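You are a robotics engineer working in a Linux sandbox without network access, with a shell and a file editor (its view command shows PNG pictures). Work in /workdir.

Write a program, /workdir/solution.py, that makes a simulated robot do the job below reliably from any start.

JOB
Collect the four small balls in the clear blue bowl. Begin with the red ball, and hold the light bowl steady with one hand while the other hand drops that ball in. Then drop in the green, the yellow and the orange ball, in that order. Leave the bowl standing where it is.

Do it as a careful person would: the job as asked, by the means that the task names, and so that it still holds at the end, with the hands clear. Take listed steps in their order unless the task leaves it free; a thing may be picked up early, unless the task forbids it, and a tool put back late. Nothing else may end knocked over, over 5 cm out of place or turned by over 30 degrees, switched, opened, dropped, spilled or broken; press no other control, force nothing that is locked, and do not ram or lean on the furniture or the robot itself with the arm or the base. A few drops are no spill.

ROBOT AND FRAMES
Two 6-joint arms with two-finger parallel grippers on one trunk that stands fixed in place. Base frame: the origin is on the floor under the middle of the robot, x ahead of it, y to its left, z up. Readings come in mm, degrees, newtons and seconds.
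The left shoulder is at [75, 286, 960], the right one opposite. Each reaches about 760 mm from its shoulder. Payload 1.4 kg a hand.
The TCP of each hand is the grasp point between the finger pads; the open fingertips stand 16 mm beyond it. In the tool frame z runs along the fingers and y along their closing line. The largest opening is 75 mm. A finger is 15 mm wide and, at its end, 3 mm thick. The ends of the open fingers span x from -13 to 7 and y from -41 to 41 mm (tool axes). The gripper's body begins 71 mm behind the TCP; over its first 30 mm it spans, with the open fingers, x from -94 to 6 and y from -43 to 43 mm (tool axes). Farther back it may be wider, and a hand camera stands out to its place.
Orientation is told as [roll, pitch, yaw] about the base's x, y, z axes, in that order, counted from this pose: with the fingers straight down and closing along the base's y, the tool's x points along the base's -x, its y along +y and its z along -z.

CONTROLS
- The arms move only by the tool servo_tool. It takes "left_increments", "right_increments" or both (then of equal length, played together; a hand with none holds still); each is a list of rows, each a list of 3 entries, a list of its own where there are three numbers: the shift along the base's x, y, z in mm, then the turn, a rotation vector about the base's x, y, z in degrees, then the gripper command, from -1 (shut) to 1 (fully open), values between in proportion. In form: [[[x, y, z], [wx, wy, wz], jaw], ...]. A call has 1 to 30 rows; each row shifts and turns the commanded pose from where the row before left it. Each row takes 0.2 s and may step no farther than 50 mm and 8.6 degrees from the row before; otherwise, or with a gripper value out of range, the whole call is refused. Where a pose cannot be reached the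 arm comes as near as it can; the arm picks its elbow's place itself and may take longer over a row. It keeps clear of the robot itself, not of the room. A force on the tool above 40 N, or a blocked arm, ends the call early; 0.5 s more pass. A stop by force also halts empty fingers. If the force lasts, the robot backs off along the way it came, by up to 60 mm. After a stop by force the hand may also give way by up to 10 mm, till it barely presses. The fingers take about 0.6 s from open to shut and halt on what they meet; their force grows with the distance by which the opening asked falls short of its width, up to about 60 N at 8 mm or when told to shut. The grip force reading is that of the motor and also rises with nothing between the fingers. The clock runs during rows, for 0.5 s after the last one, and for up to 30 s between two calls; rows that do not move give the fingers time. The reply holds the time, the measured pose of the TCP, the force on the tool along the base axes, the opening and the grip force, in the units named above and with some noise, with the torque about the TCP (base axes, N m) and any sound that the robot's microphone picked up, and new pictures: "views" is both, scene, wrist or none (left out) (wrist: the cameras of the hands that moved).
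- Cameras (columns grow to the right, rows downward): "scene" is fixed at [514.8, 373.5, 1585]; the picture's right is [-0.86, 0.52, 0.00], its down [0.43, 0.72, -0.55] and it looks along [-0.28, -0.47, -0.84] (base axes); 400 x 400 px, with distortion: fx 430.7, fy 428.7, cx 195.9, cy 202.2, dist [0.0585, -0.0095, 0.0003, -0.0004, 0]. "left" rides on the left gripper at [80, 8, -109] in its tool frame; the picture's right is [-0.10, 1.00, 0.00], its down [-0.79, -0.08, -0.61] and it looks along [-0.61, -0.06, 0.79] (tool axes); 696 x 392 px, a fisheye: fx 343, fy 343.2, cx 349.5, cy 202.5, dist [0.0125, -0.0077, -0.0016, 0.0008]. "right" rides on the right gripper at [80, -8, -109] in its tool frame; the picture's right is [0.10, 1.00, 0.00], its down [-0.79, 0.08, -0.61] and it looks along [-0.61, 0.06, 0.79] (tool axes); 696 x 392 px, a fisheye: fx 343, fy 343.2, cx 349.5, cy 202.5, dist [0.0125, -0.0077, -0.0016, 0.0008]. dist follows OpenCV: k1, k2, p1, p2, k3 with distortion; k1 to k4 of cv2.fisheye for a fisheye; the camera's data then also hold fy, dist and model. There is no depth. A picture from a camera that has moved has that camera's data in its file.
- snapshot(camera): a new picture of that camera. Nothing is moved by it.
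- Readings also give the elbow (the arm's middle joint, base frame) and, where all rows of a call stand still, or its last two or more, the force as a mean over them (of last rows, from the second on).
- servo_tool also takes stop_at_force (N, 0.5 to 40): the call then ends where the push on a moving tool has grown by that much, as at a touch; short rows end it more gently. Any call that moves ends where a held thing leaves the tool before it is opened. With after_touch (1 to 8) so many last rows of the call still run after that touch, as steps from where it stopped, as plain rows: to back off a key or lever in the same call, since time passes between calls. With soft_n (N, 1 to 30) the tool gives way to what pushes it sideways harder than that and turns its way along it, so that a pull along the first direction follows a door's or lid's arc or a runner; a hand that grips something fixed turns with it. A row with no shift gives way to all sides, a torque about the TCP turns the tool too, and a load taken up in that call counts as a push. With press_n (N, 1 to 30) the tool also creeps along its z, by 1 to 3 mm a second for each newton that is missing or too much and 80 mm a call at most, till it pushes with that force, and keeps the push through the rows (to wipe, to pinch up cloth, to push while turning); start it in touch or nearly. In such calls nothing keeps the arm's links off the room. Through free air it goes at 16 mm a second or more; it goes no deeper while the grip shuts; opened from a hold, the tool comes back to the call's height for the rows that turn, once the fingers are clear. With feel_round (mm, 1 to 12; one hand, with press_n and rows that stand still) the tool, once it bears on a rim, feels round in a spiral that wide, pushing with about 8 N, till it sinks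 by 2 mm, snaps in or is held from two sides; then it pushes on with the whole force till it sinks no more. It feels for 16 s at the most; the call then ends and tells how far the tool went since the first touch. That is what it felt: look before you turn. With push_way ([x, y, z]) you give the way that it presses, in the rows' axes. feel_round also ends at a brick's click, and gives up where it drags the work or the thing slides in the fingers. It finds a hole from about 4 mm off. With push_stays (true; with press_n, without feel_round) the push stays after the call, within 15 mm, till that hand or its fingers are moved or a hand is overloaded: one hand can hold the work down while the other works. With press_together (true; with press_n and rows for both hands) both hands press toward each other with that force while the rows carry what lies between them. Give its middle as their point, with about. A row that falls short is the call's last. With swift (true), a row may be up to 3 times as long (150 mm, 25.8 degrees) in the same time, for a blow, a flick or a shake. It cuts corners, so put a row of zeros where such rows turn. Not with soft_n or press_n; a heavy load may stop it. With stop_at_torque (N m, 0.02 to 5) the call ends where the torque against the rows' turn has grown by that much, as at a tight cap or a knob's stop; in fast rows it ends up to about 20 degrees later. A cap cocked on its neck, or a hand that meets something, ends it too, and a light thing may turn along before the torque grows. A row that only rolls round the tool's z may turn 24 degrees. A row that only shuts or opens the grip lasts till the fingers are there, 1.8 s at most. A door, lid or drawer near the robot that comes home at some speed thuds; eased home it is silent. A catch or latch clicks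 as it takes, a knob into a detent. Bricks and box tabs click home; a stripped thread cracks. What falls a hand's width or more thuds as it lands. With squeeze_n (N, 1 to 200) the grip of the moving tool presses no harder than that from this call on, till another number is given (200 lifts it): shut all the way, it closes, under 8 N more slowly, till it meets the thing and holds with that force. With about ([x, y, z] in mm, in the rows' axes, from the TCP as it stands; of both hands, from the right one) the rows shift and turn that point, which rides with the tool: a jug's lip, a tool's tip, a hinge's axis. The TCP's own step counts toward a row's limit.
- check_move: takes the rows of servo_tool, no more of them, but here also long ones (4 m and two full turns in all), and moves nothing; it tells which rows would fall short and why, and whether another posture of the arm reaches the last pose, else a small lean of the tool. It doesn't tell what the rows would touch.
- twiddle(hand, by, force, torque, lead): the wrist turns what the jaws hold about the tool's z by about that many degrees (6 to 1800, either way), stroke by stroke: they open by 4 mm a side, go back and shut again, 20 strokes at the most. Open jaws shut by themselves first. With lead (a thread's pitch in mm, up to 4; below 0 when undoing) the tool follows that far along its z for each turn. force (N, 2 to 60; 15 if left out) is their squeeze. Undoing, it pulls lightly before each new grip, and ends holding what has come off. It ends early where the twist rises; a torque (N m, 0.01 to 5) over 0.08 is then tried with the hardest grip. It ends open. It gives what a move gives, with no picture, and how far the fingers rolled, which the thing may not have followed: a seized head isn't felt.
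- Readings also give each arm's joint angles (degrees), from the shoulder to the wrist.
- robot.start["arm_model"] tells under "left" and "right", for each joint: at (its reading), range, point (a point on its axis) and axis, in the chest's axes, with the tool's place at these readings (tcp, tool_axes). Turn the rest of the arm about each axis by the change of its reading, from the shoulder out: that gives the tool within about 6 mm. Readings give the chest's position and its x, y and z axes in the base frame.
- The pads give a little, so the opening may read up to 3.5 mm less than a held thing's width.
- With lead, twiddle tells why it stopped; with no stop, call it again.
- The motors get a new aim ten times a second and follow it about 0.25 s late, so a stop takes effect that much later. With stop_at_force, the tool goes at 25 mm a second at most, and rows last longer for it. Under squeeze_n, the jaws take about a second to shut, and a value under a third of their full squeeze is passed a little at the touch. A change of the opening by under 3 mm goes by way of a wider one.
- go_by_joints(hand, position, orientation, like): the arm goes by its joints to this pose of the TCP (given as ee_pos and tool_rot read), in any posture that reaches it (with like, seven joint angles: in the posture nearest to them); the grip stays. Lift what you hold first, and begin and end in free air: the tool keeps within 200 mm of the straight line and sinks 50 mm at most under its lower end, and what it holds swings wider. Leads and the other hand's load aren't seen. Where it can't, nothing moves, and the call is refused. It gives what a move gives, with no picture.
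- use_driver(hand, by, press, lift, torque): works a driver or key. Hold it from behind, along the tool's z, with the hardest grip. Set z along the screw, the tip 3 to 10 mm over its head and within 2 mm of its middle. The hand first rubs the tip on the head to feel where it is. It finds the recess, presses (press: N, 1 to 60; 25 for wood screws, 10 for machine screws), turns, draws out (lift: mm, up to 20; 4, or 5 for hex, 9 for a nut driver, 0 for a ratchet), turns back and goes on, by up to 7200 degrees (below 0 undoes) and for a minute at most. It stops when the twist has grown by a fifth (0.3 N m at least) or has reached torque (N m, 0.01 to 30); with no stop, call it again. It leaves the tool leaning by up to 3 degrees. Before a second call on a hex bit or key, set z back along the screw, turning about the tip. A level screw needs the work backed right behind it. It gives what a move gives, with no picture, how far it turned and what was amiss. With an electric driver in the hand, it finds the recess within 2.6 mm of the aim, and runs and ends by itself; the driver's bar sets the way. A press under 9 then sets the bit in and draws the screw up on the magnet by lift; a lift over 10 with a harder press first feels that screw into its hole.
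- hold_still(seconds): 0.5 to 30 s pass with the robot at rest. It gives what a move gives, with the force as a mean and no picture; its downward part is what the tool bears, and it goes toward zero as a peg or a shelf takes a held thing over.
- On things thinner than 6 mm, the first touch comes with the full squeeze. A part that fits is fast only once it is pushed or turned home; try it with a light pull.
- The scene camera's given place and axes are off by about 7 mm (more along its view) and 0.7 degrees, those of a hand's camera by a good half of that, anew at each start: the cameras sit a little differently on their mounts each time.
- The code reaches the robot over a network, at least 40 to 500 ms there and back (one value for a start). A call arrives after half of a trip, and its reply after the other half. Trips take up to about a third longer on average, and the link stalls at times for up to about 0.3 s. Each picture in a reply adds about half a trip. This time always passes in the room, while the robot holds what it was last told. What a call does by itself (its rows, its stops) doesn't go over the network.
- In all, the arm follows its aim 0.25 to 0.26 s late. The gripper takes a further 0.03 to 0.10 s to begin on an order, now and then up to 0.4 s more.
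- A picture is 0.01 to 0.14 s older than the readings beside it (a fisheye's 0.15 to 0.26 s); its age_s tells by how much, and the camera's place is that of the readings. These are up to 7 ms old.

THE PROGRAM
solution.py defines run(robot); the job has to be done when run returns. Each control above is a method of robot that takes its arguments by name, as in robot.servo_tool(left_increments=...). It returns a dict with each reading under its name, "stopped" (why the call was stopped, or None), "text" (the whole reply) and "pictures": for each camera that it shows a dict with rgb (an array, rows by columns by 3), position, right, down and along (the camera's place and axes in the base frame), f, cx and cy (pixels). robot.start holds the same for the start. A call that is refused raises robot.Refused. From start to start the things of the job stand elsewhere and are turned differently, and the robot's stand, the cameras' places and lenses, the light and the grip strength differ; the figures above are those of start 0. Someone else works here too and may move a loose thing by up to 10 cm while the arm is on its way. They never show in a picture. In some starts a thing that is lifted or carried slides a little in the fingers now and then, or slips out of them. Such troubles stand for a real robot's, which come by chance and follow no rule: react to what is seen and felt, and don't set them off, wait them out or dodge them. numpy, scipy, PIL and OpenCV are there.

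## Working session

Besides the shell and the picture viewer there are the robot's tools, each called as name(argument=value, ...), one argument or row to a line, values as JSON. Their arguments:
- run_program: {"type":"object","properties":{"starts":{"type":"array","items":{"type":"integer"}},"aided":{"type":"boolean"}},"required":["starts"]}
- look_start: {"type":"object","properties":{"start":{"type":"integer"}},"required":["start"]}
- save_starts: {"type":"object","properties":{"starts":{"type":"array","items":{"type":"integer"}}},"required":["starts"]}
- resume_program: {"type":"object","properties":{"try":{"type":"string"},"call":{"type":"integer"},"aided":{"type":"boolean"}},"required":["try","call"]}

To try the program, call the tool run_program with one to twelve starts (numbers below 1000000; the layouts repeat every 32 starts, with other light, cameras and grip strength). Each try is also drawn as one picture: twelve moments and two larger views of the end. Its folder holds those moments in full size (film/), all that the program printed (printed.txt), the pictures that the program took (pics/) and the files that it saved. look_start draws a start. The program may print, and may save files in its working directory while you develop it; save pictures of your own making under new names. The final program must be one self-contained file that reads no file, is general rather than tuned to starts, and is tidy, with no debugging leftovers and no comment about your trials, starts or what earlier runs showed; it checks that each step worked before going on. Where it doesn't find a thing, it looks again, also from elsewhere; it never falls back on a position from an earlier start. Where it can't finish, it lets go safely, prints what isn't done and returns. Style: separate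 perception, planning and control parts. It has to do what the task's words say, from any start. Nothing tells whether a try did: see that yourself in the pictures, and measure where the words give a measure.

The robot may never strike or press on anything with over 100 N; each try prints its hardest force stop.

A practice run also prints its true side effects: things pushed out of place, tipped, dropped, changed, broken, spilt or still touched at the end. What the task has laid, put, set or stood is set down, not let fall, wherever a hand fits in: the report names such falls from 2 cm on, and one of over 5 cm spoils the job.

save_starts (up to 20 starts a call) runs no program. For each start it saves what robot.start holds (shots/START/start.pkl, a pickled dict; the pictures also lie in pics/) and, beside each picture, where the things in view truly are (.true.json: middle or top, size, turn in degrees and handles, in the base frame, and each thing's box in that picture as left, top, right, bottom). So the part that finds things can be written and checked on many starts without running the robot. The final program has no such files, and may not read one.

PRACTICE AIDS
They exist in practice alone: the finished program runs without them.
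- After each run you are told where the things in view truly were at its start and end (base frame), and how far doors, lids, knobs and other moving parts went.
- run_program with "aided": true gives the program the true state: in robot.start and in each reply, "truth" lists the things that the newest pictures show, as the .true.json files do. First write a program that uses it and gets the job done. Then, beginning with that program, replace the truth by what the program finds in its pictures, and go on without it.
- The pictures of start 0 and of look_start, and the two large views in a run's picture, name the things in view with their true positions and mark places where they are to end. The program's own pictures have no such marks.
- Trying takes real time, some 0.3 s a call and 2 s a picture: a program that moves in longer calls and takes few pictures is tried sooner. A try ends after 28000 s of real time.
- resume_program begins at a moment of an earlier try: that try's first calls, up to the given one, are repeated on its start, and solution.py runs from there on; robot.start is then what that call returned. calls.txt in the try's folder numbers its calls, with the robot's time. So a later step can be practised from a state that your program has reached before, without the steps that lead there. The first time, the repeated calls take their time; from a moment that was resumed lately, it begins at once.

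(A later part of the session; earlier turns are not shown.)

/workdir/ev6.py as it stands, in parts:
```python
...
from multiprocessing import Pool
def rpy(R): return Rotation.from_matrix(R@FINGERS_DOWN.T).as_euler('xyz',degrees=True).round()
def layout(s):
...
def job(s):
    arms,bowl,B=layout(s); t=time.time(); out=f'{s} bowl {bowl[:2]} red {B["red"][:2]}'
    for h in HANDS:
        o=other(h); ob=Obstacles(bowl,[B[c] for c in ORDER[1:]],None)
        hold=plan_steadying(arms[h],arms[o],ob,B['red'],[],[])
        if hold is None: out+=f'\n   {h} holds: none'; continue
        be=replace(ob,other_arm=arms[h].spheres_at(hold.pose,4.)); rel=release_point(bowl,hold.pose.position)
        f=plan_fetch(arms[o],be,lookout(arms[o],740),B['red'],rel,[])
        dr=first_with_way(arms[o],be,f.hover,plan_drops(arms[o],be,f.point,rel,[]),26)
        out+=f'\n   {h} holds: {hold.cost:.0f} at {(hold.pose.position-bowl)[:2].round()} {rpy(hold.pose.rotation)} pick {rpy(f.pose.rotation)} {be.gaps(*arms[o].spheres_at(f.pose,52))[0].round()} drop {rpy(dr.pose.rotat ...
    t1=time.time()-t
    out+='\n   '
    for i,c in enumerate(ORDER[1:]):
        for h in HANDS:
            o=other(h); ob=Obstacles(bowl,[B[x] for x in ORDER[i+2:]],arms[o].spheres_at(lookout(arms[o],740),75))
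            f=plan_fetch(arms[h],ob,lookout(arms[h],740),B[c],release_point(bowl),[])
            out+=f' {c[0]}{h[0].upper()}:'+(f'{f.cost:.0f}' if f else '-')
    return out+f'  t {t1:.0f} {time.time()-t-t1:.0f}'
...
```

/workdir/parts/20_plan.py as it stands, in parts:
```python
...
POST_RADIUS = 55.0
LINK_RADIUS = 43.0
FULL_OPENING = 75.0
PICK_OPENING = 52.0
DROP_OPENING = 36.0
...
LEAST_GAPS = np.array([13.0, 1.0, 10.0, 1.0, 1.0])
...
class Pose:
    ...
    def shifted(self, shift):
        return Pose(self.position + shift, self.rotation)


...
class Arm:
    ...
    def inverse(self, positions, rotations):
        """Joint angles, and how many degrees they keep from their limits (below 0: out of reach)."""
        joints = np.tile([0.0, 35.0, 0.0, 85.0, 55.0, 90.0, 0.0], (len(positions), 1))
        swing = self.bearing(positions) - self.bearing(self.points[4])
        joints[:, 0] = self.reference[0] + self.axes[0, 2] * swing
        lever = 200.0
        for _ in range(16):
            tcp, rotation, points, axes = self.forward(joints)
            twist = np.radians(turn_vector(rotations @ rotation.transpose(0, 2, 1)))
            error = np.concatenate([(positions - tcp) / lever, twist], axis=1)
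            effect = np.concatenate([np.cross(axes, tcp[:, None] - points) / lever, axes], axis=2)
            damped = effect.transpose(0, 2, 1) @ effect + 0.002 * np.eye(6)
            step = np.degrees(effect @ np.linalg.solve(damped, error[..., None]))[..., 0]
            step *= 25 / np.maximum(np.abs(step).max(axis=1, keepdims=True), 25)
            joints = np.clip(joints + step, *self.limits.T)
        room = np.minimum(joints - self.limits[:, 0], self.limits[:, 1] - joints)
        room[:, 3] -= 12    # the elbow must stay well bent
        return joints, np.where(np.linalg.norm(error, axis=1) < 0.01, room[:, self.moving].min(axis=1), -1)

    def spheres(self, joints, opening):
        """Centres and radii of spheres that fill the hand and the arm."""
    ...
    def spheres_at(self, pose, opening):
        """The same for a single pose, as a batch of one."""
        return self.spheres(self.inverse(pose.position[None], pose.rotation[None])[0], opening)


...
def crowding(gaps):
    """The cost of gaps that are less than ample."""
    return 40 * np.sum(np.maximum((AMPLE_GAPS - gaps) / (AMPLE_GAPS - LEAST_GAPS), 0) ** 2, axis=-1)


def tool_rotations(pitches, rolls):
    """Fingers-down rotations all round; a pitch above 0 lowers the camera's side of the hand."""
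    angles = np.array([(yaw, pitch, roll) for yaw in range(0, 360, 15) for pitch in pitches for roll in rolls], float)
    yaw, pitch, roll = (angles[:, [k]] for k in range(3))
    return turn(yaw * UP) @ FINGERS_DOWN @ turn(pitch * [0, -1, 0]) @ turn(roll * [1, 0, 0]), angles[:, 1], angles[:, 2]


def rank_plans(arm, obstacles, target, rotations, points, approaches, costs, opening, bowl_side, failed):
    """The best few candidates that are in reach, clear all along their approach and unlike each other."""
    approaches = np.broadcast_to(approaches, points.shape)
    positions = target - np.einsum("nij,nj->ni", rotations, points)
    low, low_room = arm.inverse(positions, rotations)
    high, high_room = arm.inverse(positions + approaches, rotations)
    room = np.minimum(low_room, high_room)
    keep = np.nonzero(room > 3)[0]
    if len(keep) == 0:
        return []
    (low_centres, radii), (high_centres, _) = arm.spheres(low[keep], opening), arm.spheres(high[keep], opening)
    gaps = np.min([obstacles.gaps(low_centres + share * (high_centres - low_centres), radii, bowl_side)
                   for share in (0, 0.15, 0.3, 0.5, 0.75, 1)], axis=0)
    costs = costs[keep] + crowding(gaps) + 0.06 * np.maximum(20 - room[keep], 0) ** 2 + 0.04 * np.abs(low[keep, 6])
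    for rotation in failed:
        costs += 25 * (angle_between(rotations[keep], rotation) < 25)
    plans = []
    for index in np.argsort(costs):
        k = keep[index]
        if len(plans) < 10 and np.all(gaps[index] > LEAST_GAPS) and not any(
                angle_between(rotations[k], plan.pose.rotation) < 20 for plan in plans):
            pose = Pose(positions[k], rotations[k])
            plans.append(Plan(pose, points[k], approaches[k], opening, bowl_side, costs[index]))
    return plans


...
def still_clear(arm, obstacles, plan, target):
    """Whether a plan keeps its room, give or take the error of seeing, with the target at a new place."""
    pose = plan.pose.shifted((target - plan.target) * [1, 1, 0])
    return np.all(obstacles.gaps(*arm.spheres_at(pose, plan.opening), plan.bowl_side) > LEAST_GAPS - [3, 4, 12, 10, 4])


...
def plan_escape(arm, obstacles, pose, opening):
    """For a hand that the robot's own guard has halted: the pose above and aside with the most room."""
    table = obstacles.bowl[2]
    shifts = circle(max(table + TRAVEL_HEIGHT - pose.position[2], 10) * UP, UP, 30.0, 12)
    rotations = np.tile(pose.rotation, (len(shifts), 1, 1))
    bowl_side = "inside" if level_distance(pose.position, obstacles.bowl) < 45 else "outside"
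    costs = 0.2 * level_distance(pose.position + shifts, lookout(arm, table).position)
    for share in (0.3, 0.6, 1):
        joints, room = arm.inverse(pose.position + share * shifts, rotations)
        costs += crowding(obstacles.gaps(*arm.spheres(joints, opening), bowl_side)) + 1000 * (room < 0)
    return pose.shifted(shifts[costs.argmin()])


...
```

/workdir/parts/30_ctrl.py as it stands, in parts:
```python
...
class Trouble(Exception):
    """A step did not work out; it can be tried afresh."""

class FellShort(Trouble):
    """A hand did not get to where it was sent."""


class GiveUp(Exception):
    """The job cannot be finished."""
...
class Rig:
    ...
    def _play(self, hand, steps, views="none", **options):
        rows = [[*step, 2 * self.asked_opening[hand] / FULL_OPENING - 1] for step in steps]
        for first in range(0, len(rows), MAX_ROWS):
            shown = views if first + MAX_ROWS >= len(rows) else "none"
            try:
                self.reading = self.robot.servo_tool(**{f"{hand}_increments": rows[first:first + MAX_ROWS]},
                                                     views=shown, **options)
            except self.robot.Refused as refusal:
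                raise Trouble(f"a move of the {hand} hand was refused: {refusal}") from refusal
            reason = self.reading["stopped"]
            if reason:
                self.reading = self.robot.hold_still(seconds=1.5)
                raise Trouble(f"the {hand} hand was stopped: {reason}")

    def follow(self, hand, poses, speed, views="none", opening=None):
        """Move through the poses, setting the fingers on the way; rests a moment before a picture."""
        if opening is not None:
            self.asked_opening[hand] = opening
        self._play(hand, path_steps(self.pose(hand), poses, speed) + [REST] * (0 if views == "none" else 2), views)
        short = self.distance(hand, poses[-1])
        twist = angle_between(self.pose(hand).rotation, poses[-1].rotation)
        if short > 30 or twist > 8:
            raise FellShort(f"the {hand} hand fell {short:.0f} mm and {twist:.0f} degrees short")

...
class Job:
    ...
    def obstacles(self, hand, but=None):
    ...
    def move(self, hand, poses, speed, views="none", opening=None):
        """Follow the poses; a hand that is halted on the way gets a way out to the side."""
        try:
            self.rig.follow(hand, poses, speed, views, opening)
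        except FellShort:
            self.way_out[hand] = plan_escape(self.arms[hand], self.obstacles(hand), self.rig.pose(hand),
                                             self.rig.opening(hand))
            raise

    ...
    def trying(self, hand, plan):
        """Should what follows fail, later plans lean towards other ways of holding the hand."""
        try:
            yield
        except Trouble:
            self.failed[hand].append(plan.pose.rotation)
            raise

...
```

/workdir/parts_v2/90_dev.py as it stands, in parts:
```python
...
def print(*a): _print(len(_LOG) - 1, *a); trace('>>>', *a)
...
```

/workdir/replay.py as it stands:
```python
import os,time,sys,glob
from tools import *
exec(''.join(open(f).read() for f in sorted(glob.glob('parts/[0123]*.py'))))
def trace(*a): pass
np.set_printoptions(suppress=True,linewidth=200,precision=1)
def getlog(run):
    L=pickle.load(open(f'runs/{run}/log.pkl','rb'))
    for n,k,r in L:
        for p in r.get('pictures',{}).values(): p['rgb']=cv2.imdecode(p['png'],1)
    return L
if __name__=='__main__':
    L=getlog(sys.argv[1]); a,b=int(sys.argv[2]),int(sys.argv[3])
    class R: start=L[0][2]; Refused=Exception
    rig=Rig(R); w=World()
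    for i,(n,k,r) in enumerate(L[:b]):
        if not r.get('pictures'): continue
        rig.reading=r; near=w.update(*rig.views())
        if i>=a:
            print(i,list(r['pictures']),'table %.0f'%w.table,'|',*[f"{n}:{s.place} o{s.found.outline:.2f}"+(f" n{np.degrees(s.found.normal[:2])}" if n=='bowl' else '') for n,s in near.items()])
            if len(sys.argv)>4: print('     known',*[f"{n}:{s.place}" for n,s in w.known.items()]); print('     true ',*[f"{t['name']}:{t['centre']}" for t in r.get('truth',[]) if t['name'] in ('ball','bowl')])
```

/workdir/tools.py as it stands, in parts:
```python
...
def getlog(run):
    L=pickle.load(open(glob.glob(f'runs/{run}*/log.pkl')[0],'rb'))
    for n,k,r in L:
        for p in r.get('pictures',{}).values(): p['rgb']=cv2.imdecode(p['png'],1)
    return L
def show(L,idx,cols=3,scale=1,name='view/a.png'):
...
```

```bash
cd /workdir && python3 - <<'EOF'
def sub(s, old, new):
    assert s.count(old) == 1, (s.count(old), old)
    return s.replace(old, new)
p='parts/20_plan.py'; s=open(p).read()
s=sub(s,'''        room[:, 3] -= 12    # the elbow must stay well bent
''','''        room[:, ELBOW] -= 18    # the arm is straight before the elbow meets its limit
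''')
s=sub(s,'''LINK_RADIUS = 43.0
''','''LINK_RADIUS = 43.0
ELBOW = 3                   # its index among the joints
''')
s=sub(s,'''def tool_rotations(pitches''','''def strain(joints, room):
    """The cost of postures near a joint's limit or stretched out, where friction reads as a large force."""
    return 0.06 * np.maximum(20 - room, 0) ** 2 + 0.04 * np.maximum(60 - joints[:, ELBOW], 0) ** 2


def tool_rotations(pitches''')
s=sub(s,'''    room = np.minimum(low_room, high_room)
    keep = np.nonzero(room > 3)[0]
''','''    costs = costs + np.maximum(strain(low, low_room), strain(high, high_room)) + 0.04 * np.abs(low[:, -1])
    keep = np.nonzero(np.minimum(low_room, high_room) > 3)[0]
''')
s=sub(s,'''    costs = costs[keep] + crowding(gaps) + 0.06 * np.maximum(20 - room[keep], 0) ** 2 + 0.04 * np.abs(low[keep, 6])
''','''    costs = costs[keep] + crowding(gaps)
''')
s=sub(s,'''    """For a hand that the robot's own guard has halted: the pose above and aside with the most room."""''','''    """For a hand that has been halted: the pose above and aside with the most room and the least strain."""''')
s=sub(s,'''        costs += crowding(obstacles.gaps(*arm.spheres(joints, opening), bowl_side)) + 1000 * (room < 0)
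''','''        costs += crowding(obstacles.gaps(*arm.spheres(joints, opening), bowl_side))
        costs += strain(joints, room) + 1000 * (room < 0)
''')
s=sub(s,'''    """Whether a plan keeps its room, give or take the error of seeing, with the target at a new place."""
    pose = plan.pose.shifted((target - plan.target) * [1, 1, 0])
    return np.all(obstacles.gaps(*arm.spheres_at(pose, plan.opening), plan.bowl_side) > LEAST_GAPS - [3, 4, 12, 10, 4])
''','''    """Whether a plan keeps its reach and room, give or take the error of seeing, with the target at a new place."""
    pose = plan.pose.shifted((target - plan.target) * [1, 1, 0])
    joints, room = arm.inverse(pose.position[None], pose.rotation[None])
    gaps = obstacles.gaps(*arm.spheres(joints, plan.opening), plan.bowl_side)
    return room[0] >= 0 and np.all(gaps > LEAST_GAPS - [3, 4, 12, 10, 4])
''')
open(p,'w').write(s)
p='parts/30_ctrl.py'; s=open(p).read()
s=sub(s,'''class FellShort(Trouble):
    """A hand did not get to where it was sent."""


''','')
s=sub(s,'raise FellShort(','raise Trouble(')
s=sub(s,'except FellShort:','except Trouble:')
open(p,'w').write(s)
EOF
python3 - <<'EOF'
import re
s=open('/workdir/ev6.py').read()
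s=s.replace("def rpy(R)","def elb(a,p): return [int(a.inverse(x.position[None],x.rotation[None])[0][0,3]) for x in (p.pose,p.hover)]\ndef rpy(R)")
s=s.replace("""[0].round()}'
    t1""","""[0].round()} elb {elb(arms[h],hold)} {elb(arms[o],f)} {elb(arms[o],dr)}'
    t1""")
s=s.replace("""(f'{f.cost:.0f}' if f else '-')""","""(f'{f.cost:.0f}({min(elb(arms[h],f))},p{rpy(f.pose.rotation)[1]:.0f})' if f else '-')""")
open('/workdir/ev6.py','w').write(s)
EOF
(python3 ev6.py > ev6_b.txt 2>&1 &); grep -n "" runs/014_start7/trace.txt | sed -n '/SLIP left/,$p' | cut -c1-120 | sed -n 12,60p; python3 replay.py 014_start7 70 112 k | cut -c1-260
```

```text
39:    61 left yellow 0.45 [ -0.5   0.9 118.3]
40:    63 left yellow 0.13 [-0.6  2.6 53.3]
41:    64 left yellow 0 [-0.7  3.1 14.2]
42:    65 left yellow settle [-3.7  2.5 -1.2]
43:    68 SLIP left 1 3 11 [257.9, 180.5, 874.4]
44:    70 >>> Trying again: the left hand was stopped: injected slip.
45:    72 {'left': 51, 'right': 83}
46:    73 left yellow 0.45 [ 10.1   0.  119.6]
47:    75 left yellow 0.13 [ 7.8  4.2 43.6]
48:    76 >>> Trying again: the yellow ball does not show under the hand.
49:    79 {'left': 77, 'right': 84}
50:    80 left yellow 0.45 [ 13.   -1.9 111.3]
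51:    82 left yellow 0.13 [ 5.7  3.8 54. ]
52:    83 >>> Trying again: the yellow ball does not show under the hand.
53:    86 {'left': 83, 'right': 84}
54:    87 left yellow 0.45 [-13.6 -14.  118.2]
55:    89 left yellow 0.13 [-6.9 -2.  56. ]
56:    90 left yellow 0 [-1.4  1.3 13.8]
57:    91 left yellow settle [-11.8  -0.   12. ]
58:    92 left yellow settle [ 5.8 -3.2 -0.9]
59:    93 >>> Trying again: the yellow ball does not show under the hand.
60:    96 {'left': 104, 'right': 84}
61:    98 right yellow 0.45 [ -8.    3.5 113.7]
62:    100 right yellow 0.13 [-5.3 -4.1 56. ]
63:    101 >>> Trying again: the yellow ball does not show under the hand.
64:    104 {'left': 104, 'right': 87}
65:    105 right yellow 0.45 [ 46.6   4.3 115.1]
66:    107 right yellow 0.13 [21.7  3.1 46.9]
67:    108 right yellow 0 [ 7.9  0.1 12.5]
68:    109 right yellow settle [ 1.2 -0.4  2.2]
69:    112 right bowl 0.55 [ 33.4 -14.   81.1]
70:    113 right bowl 0 [12.6 -8.2 25. ]
71:    114 right drop [ 1.4 -1.7 -2.6] [ 1.4 -1.3 -0.5]
72:    116 {'left': 27}
73:    118 left orange 0.45 [ 20.9  -1.3 116.2]
74:    120 left orange 0.13 [-3.4  1.3 52.7]
75:    121 left orange 0 [-4.1  2.1 13.4]
76:    122 left orange settle [-1.2 -0.5  0.2]
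77:    124 SLIP left 0 2 7 [243.5, 384.0, 837.9]
78:    126 >>> Trying again: the left hand was stopped: injected slip.
79:    130 {'left': 26}
80:    131 left orange 0.45 [-17.6   0.8 111.8]
81:    133 left orange 0.13 [-10.6   1.6  51.3]
82:    134 left orange 0 [-6.5  1.2 12.7]
83:    135 left orange settle [-2.6  0.2 -0.5]
84:    138 left bowl 0.55 [-6.5 -6.9 86.6]
85:    139 left bowl 0 [-8.1  2.4 43.1]
86:    140 left drop [0.1 0.7 0.1] [2.5 0.6 0.8]
87:    143 >>> All four balls are in the bowl.
71 ['scene', 'left'] table 747 | bowl:[225.2 205.5 818.9] o0.67 n[3.6 1.9] red:[238.1 192.2 760.5] o1.00 green:[216.5 226.3 759.5] o1.00
     known bowl:[225.2 205.5 818.9] red:[238.1 192.2 760.5] green:[216.5 226.3 759.5] yellow:[278.7 153.8 760.3] orange:[247.5 400.5 760.3]
     true  ball:[246.0, 189.0, 757.0] bowl:[229.0, 200.0, 778.0] ball:[224.0, 223.0, 757.0] ball:[285.0, 148.0, 753.0] ball:[247.0, 398.0, 753.0]
72 ['scene', 'left'] table 747 | bowl:[225.1 205.6 818.9] o0.67 n[3.5 2.1] red:[238.  192.3 760.7] o1.00 green:[216.4 226.3 759.8] o1.00
     known bowl:[225.1 205.6 818.9] red:[238.  192.3 760.7] green:[216.4 226.3 759.8] yellow:[278.6 153.6 760.2] orange:[247.4 400.2 760.2]
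     true  ball:[246.0, 189.0, 757.0] bowl:[229.0, 200.0, 778.0] ball:[224.0, 223.0, 757.0] ball:[285.0, 148.0, 753.0] ball:[247.0, 398.0, 753.0]
73 ['scene', 'left'] table 747 | red:[240.2 195.  767.6] o0.60 yellow:[278.1 153.9 753.8] o0.61
     known bowl:[227.2 207.7 823.1] red:[238.  192.3 760.7] green:[214.  226.2 760.1] yellow:[278.1 153.9 753.8] orange:[246.9 400.3 760.1]
     true  ball:[246.0, 189.0, 757.0] bowl:[229.0, 200.0, 778.0] ball:[224.0, 223.0, 757.0] ball:[285.0, 148.0, 753.0] ball:[247.0, 398.0, 753.0]
75 ['left'] table 747 | bowl:[231.2 207.4 821.8] o0.47 n[3.7 0.1] red:[244.1 195.4 763.3] o0.76 yellow:[281.4 156.  764. ] o0.54
     known bowl:[231.2 207.4 821.8] red:[244.1 195.4 763.3] green:[214.  226.2 760.1] yellow:[281.4 156.  764. ] orange:[246.9 400.3 760.1]
     true  ball:[246.0, 189.0, 757.0] bowl:[229.0, 200.0, 778.0] ball:[224.0, 223.0, 757.0] ball:[285.0, 148.0, 753.0] ball:[247.0, 398.0, 753.0]
76 ['left'] table 747 | bowl:[230.2 202.6 822.2] o0.54 n[ 1.4 -6. ] red:[245.8 195.3 762.4] o1.00
     known bowl:[230.2 202.6 822.2] red:[245.8 195.3 762.4] green:[214.  226.2 760.1] yellow:[281.4 156.  764. ] orange:[246.9 400.3 760.1]
     true  ball:[246.0, 189.0, 757.0] bowl:[229.0, 200.0, 778.0] ball:[224.0, 223.0, 757.0] ball:[285.0, 148.0, 753.0] ball:[247.0, 398.0, 753.0]
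78 ['scene', 'left'] table 747 | bowl:[227.2 207.7 823.5] o0.42 n[3.4 2.4] red:[240.3 195.1 766.7] o0.62 yellow:[278.  154.6 757.2] o0.61
     known bowl:[227.1 207.7 823.1] red:[240.3 195.1 766.7] green:[214.3 226.5 760.1] yellow:[278.  154.6 757.2] orange:[246.9 400.4 760.1]
     true  ball:[246.0, 189.0, 757.0] bowl:[229.0, 200.0, 778.0] ball:[224.0, 223.0, 757.0] ball:[285.0, 148.0, 753.0] ball:[247.0, 398.0, 753.0]
79 ['scene', 'left'] table 747 | bowl:[227.3 207.7 823.7] o0.42 n[3.5 2.4] red:[240.3 195.1 766.9] o0.62 yellow:[277.9 154.8 758.4] o0.61
     known bowl:[227.1 207.8 823.1] red:[240.3 195.1 766.9] green:[214.5 226.7 760.1] yellow:[277.9 154.8 758.4] orange:[246.9 400.6 760.1]
     true  ball:[246.0, 189.0, 757.0] bowl:[229.0, 200.0, 778.0] ball:[224.0, 223.0, 757.0] ball:[285.0, 148.0, 753.0] ball:[247.0, 398.0, 753.0]
80 ['scene', 'left'] table 747 | bowl:[226.7 207.2 823.6] o0.41 n[3.3 2.2] red:[239.7 194.6 766.9] o0.60 yellow:[277.  154.5 760.1] o0.60
     known bowl:[227.1 208.  823.1] red:[239.7 194.6 766.9] green:[214.3 226.6 760.1] yellow:[277.  154.5 760.1] orange:[246.8 400.6 760.1]
     true  ball:[246.0, 189.0, 757.0] bowl:[229.0, 200.0, 778.0] ball:[224.0, 223.0, 757.0] ball:[285.0, 148.0, 753.0] ball:[247.0, 398.0, 753.0]
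82 ['left'] table 747 | bowl:[230.1 207.5 821.8] o0.47 n[2.7 0.9] red:[243.4 195.2 763.3] o0.81 yellow:[280.1 156.  762.3] o0.57
     known bowl:[230.1 207.5 821.8] red:[243.4 195.2 763.3] green:[214.3 226.6 760.1] yellow:[280.1 156.  762.3] orange:[246.8 400.6 760.1]
     true  ball:[246.0, 189.0, 757.0] bowl:[229.0, 200.0, 778.0] ball:[224.0, 223.0, 757.0] ball:[285.0, 148.0, 753.0] ball:[247.0, 398.0, 753.0]
83 ['left'] table 747 | red:[245.9 195.4 762.4] o1.00
     known bowl:[230.1 207.5 821.8] red:[245.9 195.4 762.4] green:[214.3 226.6 760.1] yellow:[280.1 156.  762.3] orange:[246.8 400.6 760.1]
     true  ball:[246.0, 189.0, 757.0] bowl:[229.0, 200.0, 778.0] ball:[224.0, 223.0, 757.0] ball:[285.0, 148.0, 753.0] ball:[247.0, 398.0, 753.0]
85 ['scene', 'left'] table 747 | bowl:[227.4 207.2 823.8] o0.42 n[3.9 1.8] red:[240.2 194.7 766.4] o0.65 yellow:[278.  154.1 757.2] o0.61
     known bowl:[227.1 207.9 823.1] red:[240.2 194.7 766.4] green:[214.  226.5 760.1] yellow:[278.  154.1 757.2] orange:[246.8 400.6 760.1]
     true  ball:[246.0, 189.0, 757.0] bowl:[229.0, 200.0, 778.0] ball:[224.0, 223.0, 757.0] ball:[285.0, 148.0, 753.0] ball:[247.0, 398.0, 753.0]
86 ['scene', 'left'] table 747 | bowl:[227.3 207.2 823.9] o0.42 n[3.9 1.8] red:[240.2 194.6 766. ] o0.65 yellow:[277.9 154.  756.7] o0.61
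     known bowl:[227.1 207.9 823.1] red:[240.2 194.6 766. ] green:[214.2 226.6 760.1] yellow:[277.9 154.  756.7] orange:[246.8 400.5 760.1]
     true  ball:[246.0, 189.0, 757.0] bowl:[229.0, 200.0, 778.0] ball:[224.0, 223.0, 757.0] ball:[285.0, 148.0, 753.0] ball:[247.0, 398.0, 753.0]
87 ['scene', 'left'] table 747 | bowl:[228.4 208.5 825.3] o0.54 n[ 4.3 -0.4] red:[241.1 197.3 766.9] o1.00 yellow:[278.8 157.1 759.1] o0.79
     known bowl:[228.4 208.5 825.3] red:[241.1 197.3 766.9] green:[214.9 226.9 760.2] yellow:[278.8 157.1 759.1] orange:[246.8 400.6 760.2]
     true  ball:[246.0, 189.0, 757.0] bowl:[229.0, 200.0, 778.0] ball:[224.0, 223.0, 757.0] ball:[285.0, 148.0, 753.0] ball:[247.0, 398.0, 753.0]
89 ['left'] table 747 | bowl:[232.7 208.4 823.6] o0.55 n[4.1 0. ] red:[245.4 197.1 765.1] o1.00 green:[222.8 231.2 766. ] o0.60 yellow:[283.3 157.1 756.8] o0.65
     known bowl:[232.7 208.4 823.6] red:[245.4 197.1 765.1] green:[222.8 231.2 766. ] yellow:[283.3 157.1 756.8] orange:[246.8 400.6 760.2]
     true  ball:[246.0, 189.0, 757.0] bowl:[229.0, 200.0, 778.0] ball:[224.0, 223.0, 757.0] ball:[285.0, 148.0, 753.0] ball:[247.0, 398.0, 753.0]
90 ['left'] table 747 | bowl:[235.8 208.3 822.2] o0.55 n[5.3 0.5] red:[248.  196.8 764.2] o1.00 green:[225.6 230.6 765.7] o0.60 yellow:[285.8 157.  756.6] o0.57
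     known bowl:[235.8 208.3 822.2] red:[248.  196.8 764.2] green:[225.6 230.6 765.7] yellow:[285.8 157.  756.6] orange:[246.8 400.6 760.2]
     true  ball:[246.0, 189.0, 757.0] bowl:[229.0, 200.0, 778.0] ball:[224.0, 223.0, 757.0] ball:[285.0, 148.0, 753.0] ball:[247.0, 398.0, 753.0]
91 ['left'] table 747 | bowl:[237.6 208.5 820.3] o0.55 n[6.4 2.5] red:[248.8 196.4 763.8] o1.00 green:[226.1 230.3 764.6] o0.60 yellow:[288.1 151.5 740.7] o0.53
     known bowl:[237.6 208.5 820.3] red:[248.8 196.4 763.8] green:[226.1 230.3 764.6] yellow:[288.1 151.5 740.7] orange:[246.8 400.6 760.2]
     true  ball:[246.0, 189.0, 757.0] bowl:[229.0, 200.0, 778.0] ball:[224.0, 223.0, 757.0] ball:[285.0, 148.0, 753.0] ball:[247.0, 398.0, 753.0]
92 ['left'] table 747 | red:[248.9 196.2 764.1] o1.00 yellow:[286.7 156.5 757.1] o0.58
     known bowl:[237.6 208.5 820.3] red:[248.9 196.2 764.1] green:[226.1 230.3 764.6] yellow:[286.7 156.5 757.1] orange:[246.8 400.6 760.2]
     true  ball:[246.0, 189.0, 757.0] bowl:[229.0, 200.0, 778.0] ball:[224.0, 223.0, 757.0] ball:[285.0, 148.0, 753.0] ball:[247.0, 398.0, 753.0]
93 ['left'] table 747 | bowl:[237.6 208.4 819.7] o0.50 n[6.4 3.3] red:[248.8 196.1 763.7] o1.00 green:[226.4 229.9 765.4] o0.60
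     known bowl:[237.6 208.4 819.7] red:[248.8 196.1 763.7] green:[226.4 229.9 765.4] yellow:[286.7 156.5 757.1] orange:[246.8 400.6 760.2]
     true  ball:[246.0, 189.0, 757.0] bowl:[229.0, 200.0, 778.0] ball:[224.0, 223.0, 757.0] ball:[285.0, 148.0, 753.0] ball:[247.0, 398.0, 753.0]
95 ['scene', 'left'] table 747 | bowl:[229.7 207.8 825.3] o0.57 n[ 4.6 -0.2] red:[242.5 196.5 767.6] o1.00 green:[219.2 231.  766.4] o0.68 yellow:[280.2 156.6 759.8] o0.81
     known bowl:[229.7 207.8 825.3] red:[242.5 196.5 767.6] green:[214.7 226.8 760.1] yellow:[280.2 156.6 759.8] orange:[246.8 400.6 760.1]
     true  ball:[246.0, 189.0, 757.0] bowl:[229.0, 200.0, 778.0] ball:[224.0, 223.0, 757.0] ball:[285.0, 148.0, 753.0] ball:[247.0, 398.0, 753.0]
96 ['scene', 'left'] table 747 | bowl:[229.6 207.9 825.3] o0.57 n[ 4.5 -0.2] red:[242.5 196.5 767.7] o1.00 green:[219.4 231.  766.8] o0.68 yellow:[280.2 156.7 759.9] o0.81
     known bowl:[229.6 207.9 825.3] red:[242.5 196.5 767.7] green:[214.7 226.9 760.2] yellow:[280.2 156.7 759.9] orange:[247.  400.6 760.2]
     true  ball:[246.0, 189.0, 757.0] bowl:[229.0, 200.0, 778.0] ball:[224.0, 223.0, 757.0] ball:[285.0, 148.0, 753.0] ball:[247.0, 398.0, 753.0]
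98 ['scene', 'right'] table 747 | bowl:[227.  208.8 828.2] o0.43 n[-0.1 -2.5] red:[243.5 199.6 770.8] o1.00 yellow:[281.9 160.  764.3] o0.81
     known bowl:[227.7 208.1 823.2] red:[243.5 199.6 770.8] green:[215.3 227.2 760.2] yellow:[281.9 160.  764.3] orange:[247.2 400.6 760.2]
     true  ball:[246.0, 189.0, 757.0] bowl:[229.0, 200.0, 778.0] ball:[224.0, 223.0, 757.0] ball:[285.0, 148.0, 753.0] ball:[247.0, 398.0, 753.0]
100 ['right'] table 747 | bowl:[225.7 208.3 828. ] o0.44 n[ 0.6 -1.8] red:[242.1 199.1 769.8] o1.00 yellow:[280.7 159.5 762.4] o0.67
     known bowl:[225.7 208.3 828. ] red:[242.1 199.1 769.8] green:[215.3 227.2 760.2] yellow:[280.7 159.5 762.4] orange:[247.2 400.6 760.2]
     true  ball:[246.0, 189.0, 757.0] bowl:[229.0, 200.0, 778.0] ball:[224.0, 223.0, 757.0] ball:[285.0, 148.0, 753.0] ball:[247.0, 398.0, 753.0]
101 ['right'] table 747 | bowl:[225.7 207.2 828. ] o0.46 n[ 1.2 -2.1] red:[241.8 197.8 769.3] o1.00
     known bowl:[225.7 207.2 828. ] red:[241.8 197.8 769.3] green:[215.3 227.2 760.2] yellow:[280.7 159.5 762.4] orange:[247.2 400.6 760.2]
     true  ball:[246.0, 189.0, 757.0] bowl:[229.0, 200.0, 778.0] ball:[224.0, 223.0, 757.0] ball:[285.0, 148.0, 753.0] ball:[247.0, 398.0, 753.0]
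103 ['scene', 'right'] table 747 | bowl:[228.5 207.8 829. ] o0.46 n[-0.3 -2.1] red:[245.  198.6 771.8] o1.00 yellow:[283.3 158.9 764.3] o0.75
     known bowl:[228.5 207.8 829. ] red:[245.  198.6 771.8] green:[215.3 227.1 760.3] yellow:[283.3 158.9 764.3] orange:[247.5 400.6 760.3]
     true  ball:[246.0, 189.0, 757.0] bowl:[229.0, 200.0, 778.0] ball:[224.0, 223.0, 757.0] ball:[285.0, 148.0, 753.0] ball:[247.0, 398.0, 753.0]
104 ['scene', 'right'] table 747 | bowl:[228.5 207.8 829.2] o0.46 n[ 0.  -2.3] red:[245.  198.6 771.6] o1.00 yellow:[283.4 158.9 764.1] o0.75
     known bowl:[228.5 207.8 829.2] red:[245.  198.6 771.6] green:[216.  227.2 760.3] yellow:[283.4 158.9 764.1] orange:[247.6 400.7 760.3]
     true  ball:[246.0, 189.0, 757.0] bowl:[229.0, 200.0, 778.0] ball:[224.0, 223.0, 757.0] ball:[285.0, 148.0, 753.0] ball:[247.0, 398.0, 753.0]
105 ['scene', 'right'] table 747 | bowl:[226.6 208.7 828.1] o0.88 n[ 1.1 -2.9] red:[243.  200.1 768.8] o0.69 yellow:[281.3 160.9 762.3] o1.00 orange:[239.2 413.8 773.3] o0.93
     known bowl:[226.6 208.7 828.1] red:[245.  198.6 771.6] green:[215.9 227.6 760.4] yellow:[281.3 160.9 762.3] orange:[247.7 400.9 760.4]
     true  ball:[246.0, 189.0, 757.0] bowl:[229.0, 200.0, 778.0] ball:[224.0, 223.0, 757.0] ball:[285.0, 148.0, 753.0] ball:[247.0, 398.0, 753.0]
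107 ['right'] table 747 | red:[243.4 198.8 768.2] o0.79 yellow:[282.  159.2 762.1] o0.99 orange:[239.  413.6 773.2] o0.88
     known bowl:[226.6 208.7 828.1] red:[243.4 198.8 768.2] green:[215.9 227.6 760.4] yellow:[282.  159.2 762.1] orange:[247.7 400.9 760.4]
     true  ball:[246.0, 189.0, 757.0] bowl:[229.0, 200.0, 778.0] ball:[224.0, 223.0, 757.0] ball:[285.0, 148.0, 753.0] ball:[247.0, 398.0, 753.0]
108 ['right'] table 747 | red:[244.2 197.1 767.9] o0.67 yellow:[282.2 158.  761.6] o1.00 orange:[238.2 414.5 773.1] o0.78
     known bowl:[226.6 208.7 828.1] red:[244.2 197.1 767.9] green:[215.9 227.6 760.4] yellow:[282.2 158.  761.6] orange:[247.7 400.9 760.4]
     true  ball:[246.0, 189.0, 757.0] bowl:[229.0, 200.0, 778.0] ball:[224.0, 223.0, 757.0] ball:[285.0, 148.0, 753.0] ball:[247.0, 398.0, 753.0]
109 ['right'] table 747 | red:[244.1 196.5 767.4] o0.68 green:[215.8 235.3 768.4] o0.46 yellow:[281.5 158.  760.9] o0.85 orange:[235.9 419.4 772.5] o0.62
     known bowl:[226.6 208.7 828.1] red:[244.1 196.5 767.4] green:[215.8 235.3 768.4] yellow:[281.5 158.  760.9] orange:[247.7 400.9 760.4]
     true  ball:[246.0, 189.0, 757.0] bowl:[229.0, 200.0, 778.0] ball:[224.0, 223.0, 757.0] ball:[285.0, 148.0, 753.0] ball:[247.0, 398.0, 753.0]
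```

```bash
cd /workdir && python3 - <<'EOF'
from tools import *
L=getlog('014_start7')
show(L,[73,76,83,91,93,101],cols=2,scale=0.9)
EOF
while pgrep -f ev6.py >/dev/null; do sleep 5; done; python3 - <<'EOF'
import re
for blk in re.split(r'\n(?=\d+ bowl)',open('/workdir/ev6_b.txt').read()):
    ls=blk.split('\n'); s=ls[0].split()[0]
    hs=[re.sub(r' at .* drop \[[^\]]*\]','',l.strip()) for l in ls[1:3] if 'none' not in l]
    print(s,hs[0] if hs else 'NONE','|',re.sub(r'\S+:- ?','',ls[3]).strip())
EOF
```

```text
0 left holds: 49 [113. 115.  27.  89.  11.] elb [101, 96] [89, 80] [106, 103] | gL:53(72,p-10) gR:62(53,p-20) yR:50(64,p-10) oL:41(93,p0) oR:68(57,p-30)  t 10 3
1 left holds: 61 [ 97. 118.  29.  85.   4.] elb [108, 104] [127, 118] [103, 99] | gL:40(87,p0) gR:67(63,p-30) yL:76(65,p-40) yR:27(118,p0) oL:29(118,p0) oR:78(53,p-40)  t 8 3
2 left holds: 54 [ 80. 148.  24.  89.  10.] elb [111, 106] [96, 87] [79, 75] | gL:57(70,p-20) gR:108(43,p-40) yR:44(79,p0) oL:40(80,p0)  t 10 5
3 left holds: 66 [117. 108.  27.  92.  12.] elb [99, 95] [73, 62] [69, 64] | gL:64(72,p-20) gR:78(58,p-40) yL:78(51,p-30) yR:41(91,p0) oL:49(78,p0) oR:62(59,p-20)  t 8 5
4 left holds: 65 [ 69. 171.  24.  91.  11.] elb [114, 109] [74, 62] [82, 78] | gL:38(87,p0) yL:78(53,p-40) yR:31(117,p0) oL:44(62,p0)  t 8 4
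5 left holds: 50 [132. 121.  27.  89.  11.] elb [101, 95] [102, 94] [93, 90] | gL:59(51,p-10) gR:72(52,p-30) yR:40(79,p0) oL:56(58,p-10)  t 6 2
6 left holds: 88 [ 70. 150.  22.  90.  10.] elb [87, 79] [79, 70] [115, 113] | gL:38(85,p0) gR:75(60,p-40) yR:67(63,p-30) oL:49(67,p-10) oR:74(63,p-40)  t 8 6
7 left holds: 96 [31. 93. 28. 88.  4.] elb [137, 127] [75, 64] [72, 74] | gL:29(118,p22) yL:38(98,p0) yR:63(60,p-10) oL:28(123,p10)  t 13 2
8 left holds: 64 [117. 146.  26.  91.  11.] elb [90, 86] [67, 55] [70, 64] | gL:38(87,p0) gR:123(34,p-40) yL:65(70,p-30) yR:41(92,p0) oL:61(54,p-20)  t 5 3
9 left holds: 61 [ 91. 209.  24.  89.  10.] elb [108, 102] [71, 60] [78, 74] | gL:48(71,p-10) yR:49(58,p0) oL:38(86,p0)  t 4 2
10 left holds: 61 [111. 140.  23.  89.  10.] elb [63, 57] [69, 57] [61, 54] | gL:63(59,p0) gR:67(74,p-30) yL:95(53,p-40) yR:40(94,p0) oL:58(76,p0)  t 4 2
11 left holds: 58 [ 40. 113.  25.  86.  12.] elb [112, 107] [84, 75] [107, 104] | gL:59(67,p35) gR:60(66,p35) yL:72(74,p-40) yR:34(99,p0) oL:49(67,p-10)  t 5 3
12 left holds: 51 [119.  96.  26.  89.  11.] elb [101, 94] [89, 80] [73, 71] | gL:50(84,p0) gR:72(55,p35) yR:53(64,p-10) oL:45(79,p0)  t 4 2
13 left holds: 65 [ 77. 152.  25.  86.  12.] elb [101, 97] [70, 59] [101, 97] | gL:36(94,p0) yR:44(64,p0) oL:32(105,p0) oR:72(72,p-40)  t 6 3
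14 left holds: 64 [88. 91. 25. 86. 12.] elb [92, 89] [72, 61] [108, 103] | gL:35(96,p0) gR:73(70,p-40) yL:67(58,p-30) yR:38(96,p0) oL:25(125,p0) oR:86(45,p-40)  t 4 3
15 left holds: 67 [109. 154.  21.  89.  10.] elb [77, 71] [76, 66] [59, 54] | gL:68(61,p-20) yR:55(69,p-10) oL:45(95,p0) oR:76(52,p-30)  t 5 2
16 left holds: 77 [107.  94.  24.  93.  12.] elb [105, 97] [80, 71] [55, 55] | gL:40(80,p0) yR:68(60,p-20) oL:52(55,p0)  t 4 2
17 left holds: 62 [ 52. 123.  25.  86.  12.] elb [109, 104] [71, 60] [105, 102] | gL:50(67,p-10) gR:78(55,p-40) yL:60(56,p-20) yR:34(99,p0) oL:37(90,p0)  t 11 3
18 left holds: 64 [54. 96. 25. 86. 12.] elb [110, 105] [72, 61] [100, 97] | gL:51(61,p0) gR:80(50,p35) yL:57(68,p-20) yR:31(107,p0) oL:36(95,p0)  t 5 3
19 left holds: 61 [ 98. 126.  25.  86.  12.] elb [91, 87] [88, 78] [103, 99] | gL:42(71,p0) yL:70(53,p-30) yR:29(115,p0) oL:36(95,p0) oR:65(71,p-30)  t 6 3
20 left holds: 67 [ 92. 125.  24.  87.  12.] elb [80, 78] [74, 63] [117, 111] | gL:55(57,p-10) gR:79(51,p-40) yR:38(87,p0) oL:41(91,p0) oR:73(69,p-40)  t 5 3
21 left holds: 65 [ 83. 126.  29.  85.   4.] elb [112, 108] [98, 90] [107, 103] | gL:31(108,p0) gR:56(59,p10) yL:77(69,p-40) yR:26(126,p0) oL:50(65,p-10) oR:72(73,p-40)  t 6 4
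22 left holds: 61 [105.  91.  25.  86.  12.] elb [90, 86] [89, 80] [99, 95] | gL:45(81,p0) gR:78(48,p35) yL:76(55,p-40) yR:33(102,p0) oL:36(94,p0)  t 6 3
23 left holds: 68 [ 45. 129.  24.  87.  12.] elb [109, 105] [70, 58] [108, 105] | gL:44(64,p0) gR:81(50,p-40) yL:79(54,p-40) yR:42(70,p0) oL:29(112,p0) oR:86(45,p-40)  t 6 3
24 left holds: 54 [ 84. 119.  25.  86.  12.] elb [99, 94] [99, 90] [100, 96] | gL:59(62,p-20) gR:83(52,p-40) yR:51(60,p-10) oL:49(68,p-10)  t 6 2
25 left holds: 65 [113. 176.  23.  91.  11.] elb [94, 90] [80, 69] [90, 85] | gL:49(68,p-10) yL:120(34,p-40) yR:41(74,p0) oL:37(90,p0) oR:84(47,p-40)  t 5 3
26 left holds: 68 [ 89. 104.  29.  85.   4.] elb [114, 109] [97, 88] [103, 99] | gL:39(84,p0) gR:66(69,p-30) yL:77(59,p-40) yR:51(60,p-10) oL:32(106,p0) oR:76(57,p-40)  t 6 3
27 left holds: 83 [128. 163.  23.  93.  13.] elb [87, 83] [65, 54] [89, 84] | gL:43(67,p0) yR:46(57,p0) oL:39(85,p0)  t 7 2
28 left holds: 62 [111. 111.  26.  91.  11.] elb [97, 92] [74, 63] [61, 55] | gL:39(82,p0) yR:43(86,p0) oL:40(80,p0)  t 5 2
29 left holds: 72 [110. 190.  21.  92.  12.] elb [76, 65] [78, 68] [60, 60] | gL:50(61,p-10) yR:58(67,p-10) oL:58(66,p-20)  t 5 2
30 left holds: 59 [122. 153.  25.  86.  12.] elb [81, 78] [85, 76] [99, 94] | gL:50(60,p0) yR:49(69,p-10) oL:48(57,p0) oR:79(51,p-40)  t 6 2
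31 left holds: 47 [117. 131.  27.  89.  11.] elb [97, 90] [105, 96] [69, 68] | gL:44(82,p0) gR:69(65,p-30) yR:54(60,p-10) oL:39(98,p0) oR:89(45,p-40)  t 8 3
```

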